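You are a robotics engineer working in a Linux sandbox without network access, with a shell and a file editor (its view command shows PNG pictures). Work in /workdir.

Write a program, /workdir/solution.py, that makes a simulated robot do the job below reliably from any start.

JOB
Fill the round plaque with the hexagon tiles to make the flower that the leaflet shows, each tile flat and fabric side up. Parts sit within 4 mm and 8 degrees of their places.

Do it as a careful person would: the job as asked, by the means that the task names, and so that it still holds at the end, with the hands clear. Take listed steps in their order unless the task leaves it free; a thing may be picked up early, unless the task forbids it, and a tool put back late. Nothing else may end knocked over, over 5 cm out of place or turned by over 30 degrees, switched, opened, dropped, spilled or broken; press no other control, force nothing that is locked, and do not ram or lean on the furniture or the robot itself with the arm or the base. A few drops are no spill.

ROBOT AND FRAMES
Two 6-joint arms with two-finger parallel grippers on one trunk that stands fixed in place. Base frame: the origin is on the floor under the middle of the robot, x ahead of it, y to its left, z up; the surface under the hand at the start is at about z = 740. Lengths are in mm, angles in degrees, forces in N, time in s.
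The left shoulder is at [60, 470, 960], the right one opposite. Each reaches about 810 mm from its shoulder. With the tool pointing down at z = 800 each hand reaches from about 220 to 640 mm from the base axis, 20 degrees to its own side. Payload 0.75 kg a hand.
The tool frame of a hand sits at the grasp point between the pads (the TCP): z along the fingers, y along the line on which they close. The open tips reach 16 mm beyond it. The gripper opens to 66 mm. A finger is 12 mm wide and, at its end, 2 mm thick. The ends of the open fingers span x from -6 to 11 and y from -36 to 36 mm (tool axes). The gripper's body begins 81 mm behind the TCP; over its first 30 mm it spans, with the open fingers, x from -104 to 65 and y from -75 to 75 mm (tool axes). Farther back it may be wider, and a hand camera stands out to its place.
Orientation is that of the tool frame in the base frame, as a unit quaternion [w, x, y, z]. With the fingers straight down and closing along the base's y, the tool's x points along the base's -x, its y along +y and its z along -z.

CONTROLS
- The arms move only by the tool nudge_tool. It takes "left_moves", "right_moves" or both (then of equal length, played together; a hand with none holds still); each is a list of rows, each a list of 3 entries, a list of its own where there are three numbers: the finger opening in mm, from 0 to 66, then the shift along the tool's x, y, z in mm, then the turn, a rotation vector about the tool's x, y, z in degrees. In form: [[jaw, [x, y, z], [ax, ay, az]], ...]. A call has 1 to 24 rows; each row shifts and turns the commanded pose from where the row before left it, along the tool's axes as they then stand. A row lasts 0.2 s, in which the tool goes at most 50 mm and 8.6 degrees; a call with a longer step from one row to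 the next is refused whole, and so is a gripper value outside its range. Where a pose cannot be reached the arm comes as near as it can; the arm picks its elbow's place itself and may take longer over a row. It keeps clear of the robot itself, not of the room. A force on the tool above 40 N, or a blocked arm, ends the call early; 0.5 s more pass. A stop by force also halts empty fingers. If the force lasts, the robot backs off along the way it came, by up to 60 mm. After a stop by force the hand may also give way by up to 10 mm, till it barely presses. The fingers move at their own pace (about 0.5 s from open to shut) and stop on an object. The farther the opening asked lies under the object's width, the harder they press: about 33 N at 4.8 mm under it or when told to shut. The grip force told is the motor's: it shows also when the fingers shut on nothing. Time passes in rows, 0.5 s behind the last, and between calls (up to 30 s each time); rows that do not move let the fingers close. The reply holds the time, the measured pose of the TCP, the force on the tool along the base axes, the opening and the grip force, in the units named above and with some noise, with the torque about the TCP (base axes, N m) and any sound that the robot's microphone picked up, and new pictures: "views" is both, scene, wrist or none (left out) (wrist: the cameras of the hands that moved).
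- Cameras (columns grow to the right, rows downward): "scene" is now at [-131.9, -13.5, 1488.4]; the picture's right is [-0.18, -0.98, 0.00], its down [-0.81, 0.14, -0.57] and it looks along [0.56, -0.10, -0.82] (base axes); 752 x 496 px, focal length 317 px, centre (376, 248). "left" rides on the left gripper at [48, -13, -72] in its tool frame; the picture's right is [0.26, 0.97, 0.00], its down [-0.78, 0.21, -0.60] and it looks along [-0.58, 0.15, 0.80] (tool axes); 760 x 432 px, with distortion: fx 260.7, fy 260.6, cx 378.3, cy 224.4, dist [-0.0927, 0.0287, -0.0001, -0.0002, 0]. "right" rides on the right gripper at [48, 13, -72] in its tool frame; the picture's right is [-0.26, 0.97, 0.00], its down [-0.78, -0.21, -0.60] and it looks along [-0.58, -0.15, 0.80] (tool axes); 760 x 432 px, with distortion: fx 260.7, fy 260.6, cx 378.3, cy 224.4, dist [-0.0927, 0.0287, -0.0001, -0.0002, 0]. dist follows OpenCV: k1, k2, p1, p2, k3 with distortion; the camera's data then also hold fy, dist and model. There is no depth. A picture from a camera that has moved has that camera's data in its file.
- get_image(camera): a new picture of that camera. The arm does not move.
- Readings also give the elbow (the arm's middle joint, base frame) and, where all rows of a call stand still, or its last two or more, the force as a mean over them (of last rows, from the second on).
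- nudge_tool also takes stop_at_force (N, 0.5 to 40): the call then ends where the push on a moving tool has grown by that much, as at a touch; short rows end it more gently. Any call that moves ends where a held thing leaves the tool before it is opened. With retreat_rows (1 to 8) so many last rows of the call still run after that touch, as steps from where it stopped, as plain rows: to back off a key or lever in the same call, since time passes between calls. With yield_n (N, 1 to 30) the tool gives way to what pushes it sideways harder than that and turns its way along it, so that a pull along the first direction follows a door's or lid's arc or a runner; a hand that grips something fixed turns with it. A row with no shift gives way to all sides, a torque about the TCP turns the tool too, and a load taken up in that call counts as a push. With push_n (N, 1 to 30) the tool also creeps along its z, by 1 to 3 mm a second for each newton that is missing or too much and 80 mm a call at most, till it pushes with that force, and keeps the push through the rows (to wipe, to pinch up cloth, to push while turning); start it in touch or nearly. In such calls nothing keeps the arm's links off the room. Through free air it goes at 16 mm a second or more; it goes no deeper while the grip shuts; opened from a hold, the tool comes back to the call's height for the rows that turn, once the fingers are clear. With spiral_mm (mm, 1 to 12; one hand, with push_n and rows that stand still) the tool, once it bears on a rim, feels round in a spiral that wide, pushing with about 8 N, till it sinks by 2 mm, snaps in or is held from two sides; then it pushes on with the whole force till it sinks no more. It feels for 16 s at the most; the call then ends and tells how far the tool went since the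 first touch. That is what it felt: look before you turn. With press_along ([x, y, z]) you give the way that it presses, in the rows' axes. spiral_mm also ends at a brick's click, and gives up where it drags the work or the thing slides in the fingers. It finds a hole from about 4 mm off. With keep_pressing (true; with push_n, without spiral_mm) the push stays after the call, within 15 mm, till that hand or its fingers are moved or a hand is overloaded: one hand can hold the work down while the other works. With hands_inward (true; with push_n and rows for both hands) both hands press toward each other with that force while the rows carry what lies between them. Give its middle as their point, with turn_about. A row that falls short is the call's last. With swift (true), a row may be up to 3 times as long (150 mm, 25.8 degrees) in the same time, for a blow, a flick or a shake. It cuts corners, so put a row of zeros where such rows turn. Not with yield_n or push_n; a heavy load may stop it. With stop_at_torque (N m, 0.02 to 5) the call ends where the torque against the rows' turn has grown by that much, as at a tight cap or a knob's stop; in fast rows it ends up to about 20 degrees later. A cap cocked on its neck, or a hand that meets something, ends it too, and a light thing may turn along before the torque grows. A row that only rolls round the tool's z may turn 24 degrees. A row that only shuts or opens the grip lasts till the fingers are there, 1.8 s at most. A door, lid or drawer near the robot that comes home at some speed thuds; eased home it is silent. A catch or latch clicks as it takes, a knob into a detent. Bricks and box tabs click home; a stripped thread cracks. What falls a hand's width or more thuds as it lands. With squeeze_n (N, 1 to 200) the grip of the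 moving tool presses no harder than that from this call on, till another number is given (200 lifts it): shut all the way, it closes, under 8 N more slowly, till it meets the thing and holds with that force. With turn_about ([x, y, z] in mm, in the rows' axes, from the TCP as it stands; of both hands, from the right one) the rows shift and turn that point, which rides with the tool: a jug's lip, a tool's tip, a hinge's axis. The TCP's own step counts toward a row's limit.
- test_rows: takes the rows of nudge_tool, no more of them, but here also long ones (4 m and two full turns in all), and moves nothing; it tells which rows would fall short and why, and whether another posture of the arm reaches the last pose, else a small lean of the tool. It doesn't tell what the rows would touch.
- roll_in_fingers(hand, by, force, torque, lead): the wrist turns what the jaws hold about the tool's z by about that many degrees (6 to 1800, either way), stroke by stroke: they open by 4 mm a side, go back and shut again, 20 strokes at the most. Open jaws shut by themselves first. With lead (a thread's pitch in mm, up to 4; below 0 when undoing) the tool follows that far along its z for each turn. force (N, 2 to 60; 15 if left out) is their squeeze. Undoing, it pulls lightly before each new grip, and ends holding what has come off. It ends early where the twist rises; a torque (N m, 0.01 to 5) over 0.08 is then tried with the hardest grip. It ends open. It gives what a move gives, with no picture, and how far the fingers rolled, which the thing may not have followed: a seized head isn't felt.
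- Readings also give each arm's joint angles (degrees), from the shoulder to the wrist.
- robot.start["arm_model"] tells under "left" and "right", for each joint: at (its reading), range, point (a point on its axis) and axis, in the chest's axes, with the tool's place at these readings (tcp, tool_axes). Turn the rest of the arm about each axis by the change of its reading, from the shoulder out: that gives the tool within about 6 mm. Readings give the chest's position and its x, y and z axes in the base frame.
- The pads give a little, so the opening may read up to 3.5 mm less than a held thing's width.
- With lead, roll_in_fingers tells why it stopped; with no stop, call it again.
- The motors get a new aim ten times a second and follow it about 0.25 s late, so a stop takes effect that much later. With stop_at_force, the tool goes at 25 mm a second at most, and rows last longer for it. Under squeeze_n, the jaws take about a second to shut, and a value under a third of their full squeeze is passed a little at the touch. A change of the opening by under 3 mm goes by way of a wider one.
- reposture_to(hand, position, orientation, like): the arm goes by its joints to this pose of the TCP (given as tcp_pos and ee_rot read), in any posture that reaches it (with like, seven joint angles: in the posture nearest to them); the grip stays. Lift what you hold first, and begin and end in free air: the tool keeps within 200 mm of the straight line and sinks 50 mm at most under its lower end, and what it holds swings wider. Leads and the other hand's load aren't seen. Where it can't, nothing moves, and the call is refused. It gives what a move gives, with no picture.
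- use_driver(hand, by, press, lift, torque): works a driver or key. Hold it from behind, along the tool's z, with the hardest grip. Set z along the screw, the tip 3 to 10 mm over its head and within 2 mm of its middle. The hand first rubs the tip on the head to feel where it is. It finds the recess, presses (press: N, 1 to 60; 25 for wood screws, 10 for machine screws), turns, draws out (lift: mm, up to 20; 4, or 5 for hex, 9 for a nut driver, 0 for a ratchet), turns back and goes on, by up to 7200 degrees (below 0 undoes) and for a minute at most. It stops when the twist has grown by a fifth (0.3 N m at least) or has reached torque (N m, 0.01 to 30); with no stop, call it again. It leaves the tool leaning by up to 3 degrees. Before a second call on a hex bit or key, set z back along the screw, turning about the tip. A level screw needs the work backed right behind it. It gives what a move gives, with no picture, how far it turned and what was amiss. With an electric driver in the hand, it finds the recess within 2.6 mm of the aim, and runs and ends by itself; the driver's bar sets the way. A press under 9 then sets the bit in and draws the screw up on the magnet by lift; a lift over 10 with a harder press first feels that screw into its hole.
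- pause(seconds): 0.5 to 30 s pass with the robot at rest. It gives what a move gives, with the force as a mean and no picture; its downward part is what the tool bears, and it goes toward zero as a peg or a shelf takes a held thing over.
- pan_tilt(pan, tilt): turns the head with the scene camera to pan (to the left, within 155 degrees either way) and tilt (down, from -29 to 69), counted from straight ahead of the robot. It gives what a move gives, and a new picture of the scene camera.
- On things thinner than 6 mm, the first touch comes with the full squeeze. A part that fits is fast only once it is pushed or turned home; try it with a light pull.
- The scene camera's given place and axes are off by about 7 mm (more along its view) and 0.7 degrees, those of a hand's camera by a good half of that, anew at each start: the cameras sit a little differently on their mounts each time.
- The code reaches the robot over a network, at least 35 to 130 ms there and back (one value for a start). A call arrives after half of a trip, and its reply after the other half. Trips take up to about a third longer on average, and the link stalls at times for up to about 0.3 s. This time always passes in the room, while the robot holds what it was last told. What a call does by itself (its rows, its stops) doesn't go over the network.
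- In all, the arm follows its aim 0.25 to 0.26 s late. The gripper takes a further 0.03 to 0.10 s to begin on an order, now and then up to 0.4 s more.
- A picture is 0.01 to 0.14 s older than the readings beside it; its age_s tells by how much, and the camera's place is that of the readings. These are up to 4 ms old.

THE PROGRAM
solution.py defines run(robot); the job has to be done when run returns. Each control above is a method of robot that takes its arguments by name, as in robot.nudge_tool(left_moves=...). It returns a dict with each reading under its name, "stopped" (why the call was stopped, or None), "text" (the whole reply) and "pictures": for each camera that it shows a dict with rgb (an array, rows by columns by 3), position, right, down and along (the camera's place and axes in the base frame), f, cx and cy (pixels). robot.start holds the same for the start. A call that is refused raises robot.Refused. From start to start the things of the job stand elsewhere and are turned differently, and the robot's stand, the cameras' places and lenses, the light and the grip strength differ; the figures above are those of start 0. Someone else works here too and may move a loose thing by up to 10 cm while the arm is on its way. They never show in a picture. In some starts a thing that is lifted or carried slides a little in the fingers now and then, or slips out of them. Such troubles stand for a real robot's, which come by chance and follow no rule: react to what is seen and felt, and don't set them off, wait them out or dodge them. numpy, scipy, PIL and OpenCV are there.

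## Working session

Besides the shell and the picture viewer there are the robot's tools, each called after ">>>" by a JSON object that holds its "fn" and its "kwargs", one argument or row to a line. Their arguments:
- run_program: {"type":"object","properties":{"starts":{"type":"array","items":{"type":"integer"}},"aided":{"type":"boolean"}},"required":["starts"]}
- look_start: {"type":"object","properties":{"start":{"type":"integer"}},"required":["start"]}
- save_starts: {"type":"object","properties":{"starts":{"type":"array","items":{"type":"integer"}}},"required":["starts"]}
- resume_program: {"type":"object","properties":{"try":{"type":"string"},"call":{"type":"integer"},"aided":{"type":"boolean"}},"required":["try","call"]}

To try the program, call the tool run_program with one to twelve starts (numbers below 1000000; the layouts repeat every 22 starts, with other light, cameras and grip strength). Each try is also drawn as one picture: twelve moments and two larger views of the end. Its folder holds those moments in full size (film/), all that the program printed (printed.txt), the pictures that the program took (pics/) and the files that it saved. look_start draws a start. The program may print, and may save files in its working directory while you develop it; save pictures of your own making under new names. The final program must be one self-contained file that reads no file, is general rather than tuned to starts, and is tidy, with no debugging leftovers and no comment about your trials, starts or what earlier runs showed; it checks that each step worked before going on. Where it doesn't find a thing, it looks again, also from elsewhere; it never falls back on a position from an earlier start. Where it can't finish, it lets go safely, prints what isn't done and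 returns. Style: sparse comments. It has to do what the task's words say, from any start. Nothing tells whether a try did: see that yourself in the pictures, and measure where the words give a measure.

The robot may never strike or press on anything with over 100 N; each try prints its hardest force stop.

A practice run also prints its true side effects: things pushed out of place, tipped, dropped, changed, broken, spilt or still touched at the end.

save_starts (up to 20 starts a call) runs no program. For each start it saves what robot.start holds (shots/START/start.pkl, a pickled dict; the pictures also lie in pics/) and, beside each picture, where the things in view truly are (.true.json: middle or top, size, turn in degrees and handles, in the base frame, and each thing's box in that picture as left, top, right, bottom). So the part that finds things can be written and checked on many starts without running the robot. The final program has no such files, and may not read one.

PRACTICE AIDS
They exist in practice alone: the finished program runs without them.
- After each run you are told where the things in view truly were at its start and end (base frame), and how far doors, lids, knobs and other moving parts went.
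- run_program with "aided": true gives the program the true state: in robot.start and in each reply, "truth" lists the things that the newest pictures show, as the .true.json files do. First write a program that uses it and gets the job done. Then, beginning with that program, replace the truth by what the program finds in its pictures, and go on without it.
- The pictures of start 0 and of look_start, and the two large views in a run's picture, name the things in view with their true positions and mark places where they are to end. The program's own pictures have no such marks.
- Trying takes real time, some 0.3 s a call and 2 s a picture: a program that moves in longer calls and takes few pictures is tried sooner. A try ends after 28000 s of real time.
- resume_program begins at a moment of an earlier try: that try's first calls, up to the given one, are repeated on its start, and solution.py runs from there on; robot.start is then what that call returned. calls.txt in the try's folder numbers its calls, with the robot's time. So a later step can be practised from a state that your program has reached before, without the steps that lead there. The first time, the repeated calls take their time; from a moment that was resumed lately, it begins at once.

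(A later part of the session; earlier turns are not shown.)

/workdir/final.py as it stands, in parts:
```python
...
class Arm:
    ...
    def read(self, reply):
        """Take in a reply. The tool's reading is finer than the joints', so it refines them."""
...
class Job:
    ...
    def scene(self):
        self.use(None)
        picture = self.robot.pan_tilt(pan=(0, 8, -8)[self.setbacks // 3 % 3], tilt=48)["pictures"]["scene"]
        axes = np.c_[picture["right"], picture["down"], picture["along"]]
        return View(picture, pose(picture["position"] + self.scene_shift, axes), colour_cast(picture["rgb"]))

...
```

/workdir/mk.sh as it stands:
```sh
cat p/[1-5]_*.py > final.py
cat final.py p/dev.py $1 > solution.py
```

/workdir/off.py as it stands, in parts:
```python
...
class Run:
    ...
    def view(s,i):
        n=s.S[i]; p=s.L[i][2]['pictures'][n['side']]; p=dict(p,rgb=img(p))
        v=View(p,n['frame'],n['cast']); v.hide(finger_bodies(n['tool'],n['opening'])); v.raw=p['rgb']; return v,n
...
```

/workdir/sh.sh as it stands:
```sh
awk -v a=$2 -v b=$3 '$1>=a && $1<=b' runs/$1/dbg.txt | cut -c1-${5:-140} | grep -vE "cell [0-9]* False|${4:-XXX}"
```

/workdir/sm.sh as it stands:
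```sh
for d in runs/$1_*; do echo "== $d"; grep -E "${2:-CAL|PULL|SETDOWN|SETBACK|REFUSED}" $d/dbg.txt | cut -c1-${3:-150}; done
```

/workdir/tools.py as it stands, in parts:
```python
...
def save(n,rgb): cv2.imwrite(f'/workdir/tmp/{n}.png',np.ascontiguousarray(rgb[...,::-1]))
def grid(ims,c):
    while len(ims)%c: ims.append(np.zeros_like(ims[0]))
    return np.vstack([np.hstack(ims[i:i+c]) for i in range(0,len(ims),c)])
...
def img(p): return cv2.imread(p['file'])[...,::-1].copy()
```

>>> {"fn": "run_program", "kwargs": {
  "starts": [1,4,7,11]
}}

```text
start 1: the program ran to its end; ended at 1400 s after 863 calls; force stops 0; side effects: none; picture: runs/024_start1/film.png
truly, at the start (base frame, mm): hexagon tile middle [715.0, 278.0, 760.0], turned 172.0 degrees; hexagon tile middle [660.0, -139.0, 760.0], turned -41.0 degrees; hexagon tile middle [411.0, 248.0, 749.0], turned -128.0 degrees; hexagon tile middle [678.0, -231.0, 760.0], turned 157.0 degrees; hexagon tile middle [490.0, -279.0, 760.0], turned 11.0 degrees; hexagon tile middle [737.0, -352.0, 760.0], turned -164.0 degrees; hexagon tile middle [736.0, 411.0, 760.0], turned 176.0 degrees; hexagon tile middle [654.0, 284.0, 760.0], turned 178.0 degrees; hexagon tile middle [637.0, 370.0, 760.0], turned 87.0 degrees; hexagon tile middle [416.0, -118.0, 749.0], turned -61.0 degrees; hexagon tile middle [627.0, -339.0, 760.0], turned 61.0 degrees; hexagon tile middle [562.0, 335.0, 760.0], turned -59.0 degrees; hexagon tile middle [412.0, 370.0, 749.0], turned 75.0 degrees; hexagon tile middle [499.0, 494.0, 756.0], turned 35.0 degrees; hexagon tile middle [607.0, 497.0, 755.0], turned 154.0 degrees; hexagon tile middle [510.0, -357.0, 760.0], turned 65.0 degrees
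truly, at the end (base frame, mm): hexagon tile middle [475.0, 121.0, 776.0], turned 150.0 degrees; hexagon tile middle [632.0, 32.0, 776.0], turned -30.0 degrees; hexagon tile middle [631.0, 122.0, 776.0], turned -90.0 degrees; hexagon tile middle [475.0, 31.0, 776.0], turned 150.0 degrees; hexagon tile middle [553.0, -13.0, 776.0], turned 91.0 degrees; hexagon tile middle [553.0, 167.0, 776.0], turned -30.0 degrees; hexagon tile middle [475.0, 76.0, 776.0], turned 150.0 degrees; hexagon tile middle [592.0, 145.0, 776.0], turned 150.0 degrees; hexagon tile middle [631.0, 77.0, 776.0], turned 90.0 degrees; hexagon tile middle [593.0, 9.0, 776.0], turned -90.0 degrees; hexagon tile middle [515.0, 9.0, 776.0], turned 150.0 degrees; hexagon tile middle [514.0, 144.0, 776.0], turned -90.0 degrees; hexagon tile middle [553.0, 31.0, 776.0], turned 91.0 degrees; hexagon tile middle [593.0, 100.0, 776.0], turned -31.0 degrees; hexagon tile middle [514.0, 99.0, 776.0], turned 31.0 degrees; hexagon tile middle [514.0, 53.0, 776.0], turned 150.0 degrees
Looking again: drop.
Looking again: drop.
Looking again: the green tile is not where it was.
Looking again: drop.
Looking again: a pink tile does not sit flat in its place.
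Looking again: drop.

start 4: the program ran to its end; ended at 1341 s after 822 calls; force stops 0; side effects: none; picture: runs/024_start4/film.png
truly, at the start (base frame, mm): hexagon tile middle [685.0, 275.0, 760.0], turned 111.0 degrees; hexagon tile middle [572.0, -439.0, 760.0], turned 121.0 degrees; hexagon tile middle [534.0, 131.0, 760.0], turned -22.0 degrees; hexagon tile middle [475.0, -280.0, 760.0], turned -1.0 degrees; hexagon tile middle [410.0, -265.0, 760.0], turned 14.0 degrees; hexagon tile middle [655.0, -497.0, 755.0], turned -8.0 degrees; hexagon tile middle [455.0, 205.0, 760.0], turned -150.0 degrees; hexagon tile middle [472.0, 398.0, 755.0], turned -160.0 degrees; hexagon tile middle [605.0, 367.0, 760.0], turned 12.0 degrees; hexagon tile middle [368.0, -346.0, 749.0], turned -50.0 degrees; hexagon tile middle [445.0, -391.0, 760.0], turned 166.0 degrees; hexagon tile middle [372.0, 82.0, 749.0], turned -78.0 degrees; hexagon tile middle [532.0, 310.0, 760.0], turned -74.0 degrees; hexagon tile middle [368.0, 176.0, 749.0], turned 168.0 degrees; hexagon tile middle [386.0, 364.0, 755.0], turned 13.0 degrees; hexagon tile middle [646.0, -421.0, 760.0], turned 16.0 degrees
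truly, at the end (base frame, mm): hexagon tile middle [449.0, -107.0, 776.0], turned 90.0 degrees; hexagon tile middle [448.0, -16.0, 776.0], turned -150.0 degrees; hexagon tile middle [526.0, 29.0, 776.0], turned -30.0 degrees; hexagon tile middle [604.0, -16.0, 776.0], turned -30.0 degrees; hexagon tile middle [527.0, -151.0, 776.0], turned -30.0 degrees; hexagon tile middle [605.0, -105.0, 776.0], turned 90.0 degrees; hexagon tile middle [487.0, 6.0, 776.0], turned -150.0 degrees; hexagon tile middle [564.0, 7.0, 776.0], turned 90.0 degrees; hexagon tile middle [449.0, -62.0, 776.0], turned 30.0 degrees; hexagon tile middle [488.0, -129.0, 776.0], turned 30.0 degrees; hexagon tile middle [605.0, -61.0, 776.0], turned -90.0 degrees; hexagon tile middle [565.0, -128.0, 776.0], turned -90.0 degrees; hexagon tile middle [527.0, -107.0, 776.0], turned -90.0 degrees; hexagon tile middle [486.0, -38.0, 776.0], turned -150.0 degrees; hexagon tile middle [567.0, -38.0, 776.0], turned -90.0 degrees; hexagon tile middle [489.0, -83.0, 776.0], turned 90.0 degrees
Looking again: the green tile is not where it was.
Looking again: drop.
Looking again: drop.
Looking again: drop.
Looking again: drop.
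Looking again: drop.
Looking again: drop.
Looking again: the pink tile is not where it was.
Looking again: the pink tile is not where it was.

start 7: the program ran to its end; ended at 1296 s after 792 calls; force stops 0; side effects: none; picture: runs/024_start7/film.png
truly, at the start (base frame, mm): hexagon tile middle [595.0, 446.0, 755.0], turned -38.0 degrees; hexagon tile middle [680.0, -194.0, 760.0], turned 74.0 degrees; hexagon tile middle [362.0, 332.0, 749.0], turned -81.0 degrees; hexagon tile middle [676.0, -409.0, 760.0], turned -8.0 degrees; hexagon tile middle [387.0, -287.0, 755.0], turned -132.0 degrees; hexagon tile middle [478.0, -407.0, 760.0], turned -94.0 degrees; hexagon tile middle [392.0, 197.0, 756.0], turned 28.0 degrees; hexagon tile middle [685.0, 236.0, 760.0], turned -103.0 degrees; hexagon tile middle [613.0, 322.0, 760.0], turned 128.0 degrees; hexagon tile middle [451.0, -192.0, 760.0], turned -86.0 degrees; hexagon tile middle [551.0, -419.0, 760.0], turned -11.0 degrees; hexagon tile middle [705.0, 376.0, 760.0], turned -29.0 degrees; hexagon tile middle [520.0, 434.0, 759.0], turned 8.0 degrees; hexagon tile middle [450.0, 311.0, 760.0], turned 101.0 degrees; hexagon tile middle [526.0, 278.0, 760.0], turned 172.0 degrees; hexagon tile middle [375.0, -214.0, 749.0], turned 82.0 degrees
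truly, at the end (base frame, mm): hexagon tile middle [447.0, -58.0, 776.0], turned -150.0 degrees; hexagon tile middle [603.0, -57.0, 776.0], turned 90.0 degrees; hexagon tile middle [603.0, 33.0, 776.0], turned -90.0 degrees; hexagon tile middle [525.0, 78.0, 776.0], turned 90.0 degrees; hexagon tile middle [525.0, -102.0, 776.0], turned -150.0 degrees; hexagon tile middle [447.0, 32.0, 776.0], turned 30.0 degrees; hexagon tile middle [487.0, -80.0, 776.0], turned 90.0 degrees; hexagon tile middle [486.0, 55.0, 776.0], turned 150.0 degrees; hexagon tile middle [447.0, -12.0, 776.0], turned 150.0 degrees; hexagon tile middle [603.0, -12.0, 776.0], turned -90.0 degrees; hexagon tile middle [564.0, -79.0, 776.0], turned 90.0 degrees; hexagon tile middle [564.0, 55.0, 776.0], turned -30.0 degrees; hexagon tile middle [525.0, -58.0, 776.0], turned 29.0 degrees; hexagon tile middle [485.0, 11.0, 776.0], turned 90.0 degrees; hexagon tile middle [565.0, 9.0, 776.0], turned -150.0 degrees; hexagon tile middle [486.0, -36.0, 776.0], turned 30.0 degrees
Looking again: drop.
Looking again: drop.
Looking again: drop.
Looking again: the left arm cannot reach.
Looking again: drop.
Looking again: drop.
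Looking again: drop.

start 11: the program ran to its end; ended at 1337 s after 797 calls; force stops 0; side effects: none; picture: runs/024_start11/film.png
truly, at the start (base frame, mm): hexagon tile middle [592.0, 405.0, 749.0], turned 161.0 degrees; hexagon tile middle [369.0, -302.0, 749.0], turned 105.0 degrees; hexagon tile middle [357.0, 94.0, 749.0], turned 126.0 degrees; hexagon tile middle [528.0, -263.0, 760.0], turned -108.0 degrees; hexagon tile middle [707.0, -419.0, 760.0], turned -85.0 degrees; hexagon tile middle [511.0, -476.0, 760.0], turned 92.0 degrees; hexagon tile middle [665.0, 142.0, 760.0], turned 152.0 degrees; hexagon tile middle [542.0, 224.0, 760.0], turned 14.0 degrees; hexagon tile middle [456.0, 221.0, 760.0], turned -72.0 degrees; hexagon tile middle [613.0, -285.0, 760.0], turned 162.0 degrees; hexagon tile middle [625.0, -442.0, 760.0], turned -56.0 degrees; hexagon tile middle [352.0, 215.0, 749.0], turned -178.0 degrees; hexagon tile middle [726.0, 325.0, 760.0], turned -14.0 degrees; hexagon tile middle [478.0, 327.0, 760.0], turned 121.0 degrees; hexagon tile middle [704.0, 241.0, 760.0], turned -79.0 degrees; hexagon tile middle [704.0, -338.0, 760.0], turned -69.0 degrees
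truly, at the end (base frame, mm): hexagon tile middle [448.0, -15.0, 776.0], turned 89.0 degrees; hexagon tile middle [523.0, -151.0, 776.0], turned 29.0 degrees; hexagon tile middle [446.0, -104.0, 776.0], turned 149.0 degrees; hexagon tile middle [603.0, -17.0, 776.0], turned -151.0 degrees; hexagon tile middle [526.0, 29.0, 776.0], turned 29.0 degrees; hexagon tile middle [602.0, -107.0, 776.0], turned -151.0 degrees; hexagon tile middle [447.0, -59.0, 776.0], turned 149.0 degrees; hexagon tile middle [563.0, -129.0, 776.0], turned -31.0 degrees; hexagon tile middle [565.0, 6.0, 776.0], turned -31.0 degrees; hexagon tile middle [603.0, -62.0, 776.0], turned 149.0 degrees; hexagon tile middle [485.0, -128.0, 776.0], turned 88.0 degrees; hexagon tile middle [487.0, 8.0, 776.0], turned -151.0 degrees; hexagon tile middle [487.0, -37.0, 776.0], turned -30.0 degrees; hexagon tile middle [564.0, -39.0, 776.0], turned 90.0 degrees; hexagon tile middle [524.0, -107.0, 776.0], turned -91.0 degrees; hexagon tile middle [563.0, -83.0, 776.0], turned -32.0 degrees
Looking again: drop.
Looking again: drop.
Looking again: drop.
Looking again: the tile has turned in the fingers.
Looking again: the tile has turned in the fingers.
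Looking again: drop.
Looking again: drop.
Looking again: drop.
```

```bash
cd /workdir && sh sm.sh 024 "SETBACK [a-z_]* [ta]|TURN|PULL|SNUG" 110
```

```text
== runs/024_start1
24 PULL (2, 44)
268 SETBACK pick the green tile is not where it was 35 0.83
731 SNUG 16
742 SETBACK snug a pink tile does not sit flat in its place 24 0.76
== runs/024_start11
24 PULL (3, 20)
303 SNUG 7
314 SNUG done [6, 9, 10, 11, 12, 13, 14, 15, 16, 17, 18] [-16.0 -11.9 0.0]
360 SETBACK lay the tile has turned in the fingers 94 0.93
449 SETBACK lay the tile has turned in the fingers 140 0.78
== runs/024_start4
25 PULL (3, 20)
125 SETBACK follow the green tile is not where it was 1 0.02
520 SNUG 12
531 SNUG done [13, 14, 15, 16, 17, 18] [-15.8 -11.2 0.0]
720 SETBACK pick the pink tile is not where it was 34 0.84
736 SETBACK pick the pink tile is not where it was 4 0.17
== runs/024_start7
24 PULL (3, 22)
445 SETBACK step the left arm cannot reach 37 0.72
574 SNUG 12
583 SNUG done [14, 15, 16, 17, 18] [-17.5 -12.2 0.0]
594 TURN left
617 TURNED red
```

```bash
cd /workdir && sh sh.sh 024_start11 346 362 "cell|locate" 140; echo; sh sh.sh 024_start11 438 450 "cell|locate" 140; echo; sh sh.sh 024_start7 438 446 "cell|locate" 140
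```

```text
346      l move 607.4 [475.0 47.1 828.0] err [-1.4 -2.8 -1.9] F [1.7, 0.0, 1.4] 65.8
347   plaque [525.2 -66.2 775.1] y-1.6 t0.1 h103 s0.78
347 PICK left blue [475.0 47.1 784.1] y0.5 t12.8 9
348      l move 609.7 [429.5 93.5 825.0] err [-0.6 -0.9 -0.6] F [4.8, -3.8, -2.3] 65.8
350      l move 613.1 [474.4 45.3 821.8] err [-2.6 -1.9 -1.8] F [-3.9, 3.2, 1.0] 65.8
351    LOC2 blue [474.5 46.1 786.1] y0.9 t0.1 h42 s0.75
351   follow [474.5 46.1 786.1] y0.9 t0.1 h42 s0.75
352      l move 616.0 [474.5 46.1 789.1] err [-2.5 2.5 -4.5] F [-1.4, 0.9, 2.0] 58.4
353   follow [474.9 46.0 785.8] y1.0 t0.7 h34 s0.70
354      l step 617.8 [474.9 46.1 786.8] err [-0.8 1.0 -2.2] F [0.4, -0.2, 1.9] 58.4
355      l step 618.6 [474.9 46.1 786.8] err [-0.1 0.3 -0.7] F [4.1, -4.4, -3.2] 58.4
357      l move 621.1 [475.3 46.1 811.9] err [0.2 0.4 0.6] F [0.4, -0.3, -3.0] 42.7
358   held [0.0 0.4 -0.9 -0.5 0.1 -0.1] h19 s0.59 42.7
358 LAY left 9 blue
359      l move 624.3 [446.9 -64.0 816.9] err [-3.9 -2.6 -2.3] F [-5.1, 5.8, 0.4] 42.7
360   held [0.5 0.0 -0.5 2.3 -13.1 0.4] h24 s0.73 42.7
360   plaque [525.7 -65.6 775.5] y-1.7 t0.3 h94 s0.93 off [-4.0 -4.2 38.1] y-0.0 t13.1
360 SETBACK lay the tile has turned in the fingers 94 0.93
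360 LET_GO
362      l move 630.6 [336.0 72.0 810.5] err [-0.4 -1.0 0.7] F [0.4, -0.4, 2.3] 42.7

438      r step 758.4 [336.1 72.6 750.7] err [-0.1 -0.6 -0.3] F [1.1, 2.0, 2.5] 57.5
440      r move 762.0 [336.1 71.9 811.6] err [0.3 0.5 0.1] F [-1.2, -1.1, -4.4] 42.4
441   held [0.5 -0.1 -0.3 -0.8 0.1 0.1] h24 s0.76 42.4
441 LAY right 11 blue
442      r move 766.3 [562.4 -135.1 816.6] err [1.3 -1.5 0.0] F [0.6, 0.7, 2.7] 42.4
443   held [0.5 -0.0 -0.3 -0.6 0.3 0.2] h25 s0.79 42.4
443   plaque [525.5 -65.4 774.9] y-1.8 t0.1 h162 s0.81 off [1.5 -2.1 40.2] y-0.4 t0.2
444      r move 768.8 [560.7 -132.6 798.1] err [0.5 -0.1 -0.5] F [2.1, 0.6, 0.8] 42.4
445   held [0.5 -0.1 -0.4 -0.3 -0.6 -0.1] h24 s0.76 42.4
445   plaque [525.6 -65.2 775.3] y-1.7 t0.2 h146 s0.80 off [-1.3 1.5 20.8] y-0.2 t0.9
446      r move 771.7 [560.8 -132.3 779.5] err [2.0 1.3 9.5] F [-14.4, -9.4, 13.5] 42.4
447   held [0.5 -0.1 -0.2 -0.6 -0.7 -0.4] h26 s0.82 42.4
447   plaque [526.2 -65.1 774.9] y-1.5 t0.4 h130 s0.76 off [-0.4 3.1 12.9] y-0.3 t1.4
448      r move 773.9 [561.8 -132.0 798.0] err [-0.5 -0.3 -0.7] F [1.8, 1.2, -3.7] 42.4
449   held [0.6 0.1 0.8 -0.0 -16.5 -2.3] h25 s0.71 42.4
449   plaque [525.7 -65.4 775.1] y-1.6 t0.3 h140 s0.78 off [-1.2 2.2 22.7] y-2.0 t15.8
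449 SETBACK lay the tile has turned in the fingers 140 0.78
449 LET_GO

438      l move 713.0 [563.3 54.8 813.4] err [-0.2 -0.3 1.3] F [2.2, -0.7, -3.3] 51.5
439   plaque [525.3 -13.5 775.2] y-0.1 t0.2 h190 s0.82
439 LAID 7 [-0.6 0.0 -0.0] y-0.2 t0.0 h39 s0.82
439 PICK left blue [687.0 234.0 762.0] y0.0 t0.0 8
440      l move 716.3 [626.2 256.9 825.0] err [1.3 2.4 1.1] F [6.3, -1.1, -3.7] 65.7
442      l move 719.1 [685.2 242.1 793.6] err [-4.3 -0.1 -5.0] F [-8.9, 1.5, 2.7] 65.7
443    LOC2 blue [687.4 233.2 758.2] y-12.9 t0.1 h43 s0.79
443   follow [687.4 233.2 758.2] y-12.9 t0.1 h43 s0.79
444      l move 722.0 [683.8 244.6 761.2] err [0.8 1.4 -0.3] F [-8.9, 2.0, 2.4] 57.6
445   follow [687.5 232.5 757.6] y-13.2 t0.7 h37 s0.72
445 SETBACK step the left arm cannot reach 37 0.72
445 LET_GO
```

```bash
cd /workdir && sh sh.sh 024_start1 716 775 "move|step|cell ([0-9]|1[0-5]) " 120
```

```text
719   held [8.5 0.3 -2.1 -0.2 7.1 0.5] h36 s0.85 42.8
719 LAY right 16 pink
721      r sweep [7 15 121 58 24 88] err [-0.2 0.1 -0.1 0.2 -0.0 -0.4]
723   held [7.9 0.2 -2.7 0.1 8.4 0.0] h32 s0.79 42.8
723   plaque [550.4 74.7 774.4] y0.2 t0.6 h182 s0.80 off [-0.7 0.2 40.9] y0.2 t2.0
725   held [7.9 0.2 -2.8 0.0 8.2 -0.4] h35 s0.86 42.8
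725   plaque [550.6 74.7 774.6] y0.3 t0.6 h168 s0.82 off [1.1 0.3 21.8] y-0.6 t0.1
727   held [7.7 -0.0 -2.1 1.4 10.0 0.5] h31 s0.78 42.8
727   plaque [550.5 74.7 774.8] y0.2 t0.6 h147 s0.83 off [1.9 0.2 9.0] y0.9 t2.1
731   plaque [550.2 74.3 774.4] y0.1 t0.5 h231 s0.83
731    cell 16 True [2.2 -0.4 -0.0] y0.4 t0.2 h27 s0.85 d150
731 LAID 16 [2.2 -0.4 -0.0] y0.5 t0.0 h27 s0.85
731 SNUG 16
735   plaque [548.6 76.7 775.5] y0.6 t0.4 h201 s0.79
742   plaque [548.8 76.6 775.5] y0.5 t0.4 h215 s0.77
742 SETBACK snug a pink tile does not sit flat in its place 24 0.76
742 LET_GO
745 LET_GO done [16, 17, 18] [-36.0 25.2 0.0]
748 SURVEY 3 y[744 -276] p[489 -141] p[870 510]
748 INSPECT
750   plaque [549.1 76.8 774.9] y0.5 t0.3 h237 s0.80
750    cell 16 True [-1.9 -3.3 -2.9] y-2.0 t5.5 h26 s0.64 d185
755   plaque [549.2 76.4 775.4] y0.4 t0.3 h219 s0.82
755    cell 16 True [-0.8 -0.7 -1.9] y0.1 t0.6 h29 s0.90 d182
755 INSPECT done [17, 18] [-36.0 25.2 0.0]
755 PICK right pink [489.0 -141.0 762.0] y0.0 t0.0 17
757    locate pink [493.3 -139.3 759.8] y-0.9 t0.1 h46 s0.89
759    LOC2 pink [492.8 -141.2 760.3] y-0.7 t0.2 h45 s0.91
759   follow [492.8 -141.2 760.3] y-0.7 t0.2 h45 s0.91
761   follow [493.4 -140.9 760.4] y-1.0 t0.9 h43 s0.90
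766   held [-0.5 0.1 4.9 0.3 0.6 -0.0] h27 s0.84 42.4
768   held [-0.6 0.2 4.8 0.3 0.8 0.0] h28 s0.87 42.4
772 SETDOWN right [360.0 -60.0 762.0] y13.8 t0.0
772 PICK left pink [360.0 -60.0 762.0] y13.8 t0.0 17
```

```bash
cd /workdir && python - <<'E'
from off import *
import glob,pickle
ims=[]
for s in range(20):
    name=sorted(glob.glob(f'runs/01[1-6]_start{s}'))[-1].split('/')[1]
    r=Run(name)
    i=next(i for i,l in enumerate(r.L) if l[0]=='pan_tilt')
    p=r.L[i][2]['pictures']['scene']; im=img(p)
    ims.append(im[40:215,215:535].copy()); cv2.putText(ims[-1],str(s),(3,15),0,.5,(255,255,0),2)
save('a',grid(ims,5))
E
```

```text
(no output)
```

View /workdir/tmp/a.png

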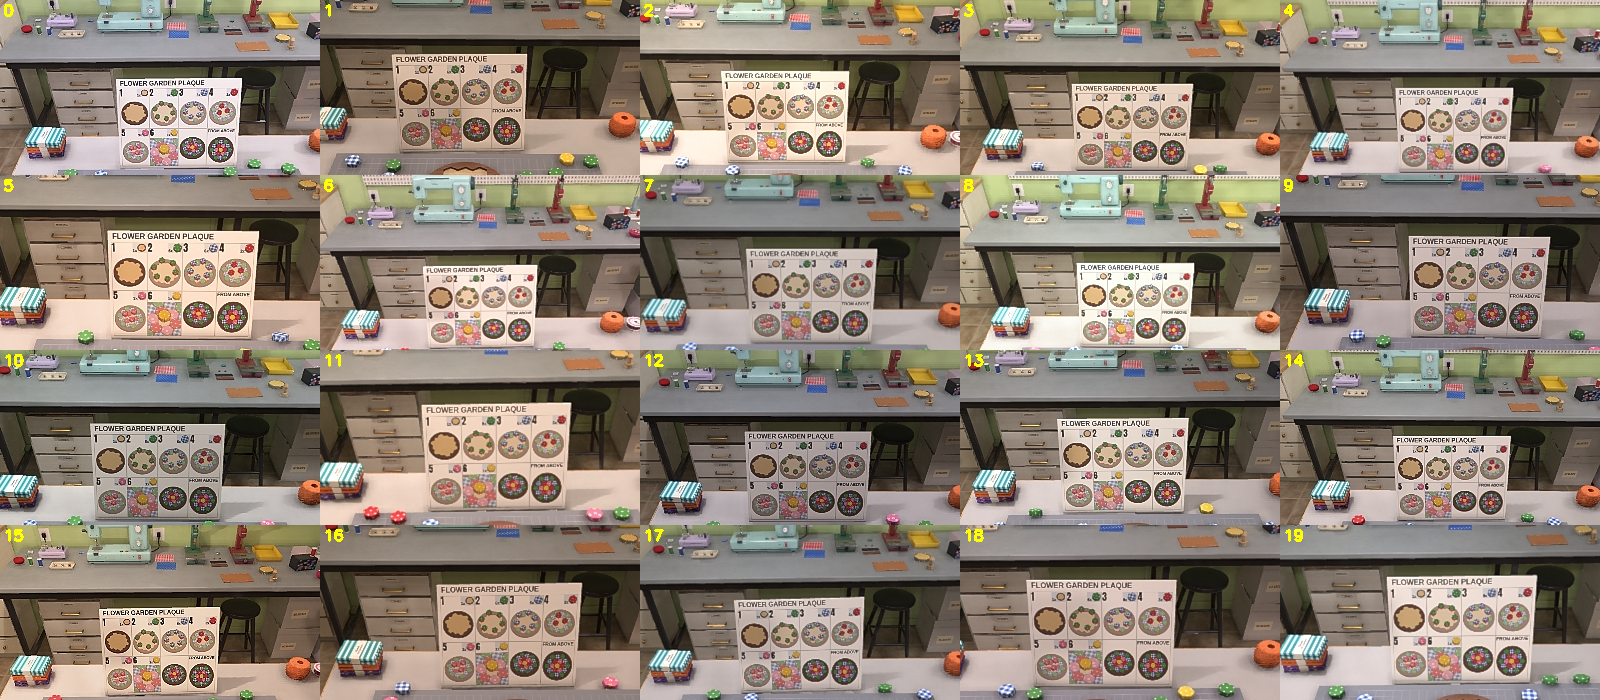

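```bash
cd /workdir && sh mk.sh && awk 'length>120{print FILENAME":"FNR": "$0}' p/[1-5]*.py; python -m pyflakes final.py 2>&1 | head; python - <<'E'
import re,ast
s=open('final.py').read()
t=ast.parse(s)
names=[n.name for n in ast.walk(t) if isinstance(n,(ast.FunctionDef,ast.ClassDef))]+re.findall(r'\b[A-Z][A-Z_]{2,}\b',s)
print([n for n in set(names) if len(re.findall(r'\b'+n+r'\b',s))<2])
E
```

```text
p/4_table.py:164:         for frame in [tile.frame for tile in self.loose if tile is not ignore] + [self.seat(cell) for cell in self.laid]:
p/5_job.py:425:                 path = [shifted(touch, by) for by in (40 * UP - 6 * way, -6 * way, distance * way, (distance - 4) * way)]
p/5_job.py:532:             self.track_plaque(self.shove(-PLAQUE_RADIUS * way, way, distance, 13.0), before, -distance * unit(self.pulled))
python3.13: No module named pyflakes
['MORPH_CLOSE', 'run', 'BORDER_CONSTANT', 'INTER_NEAREST', 'INTER_LINEAR', 'MORPH_OPEN']
```

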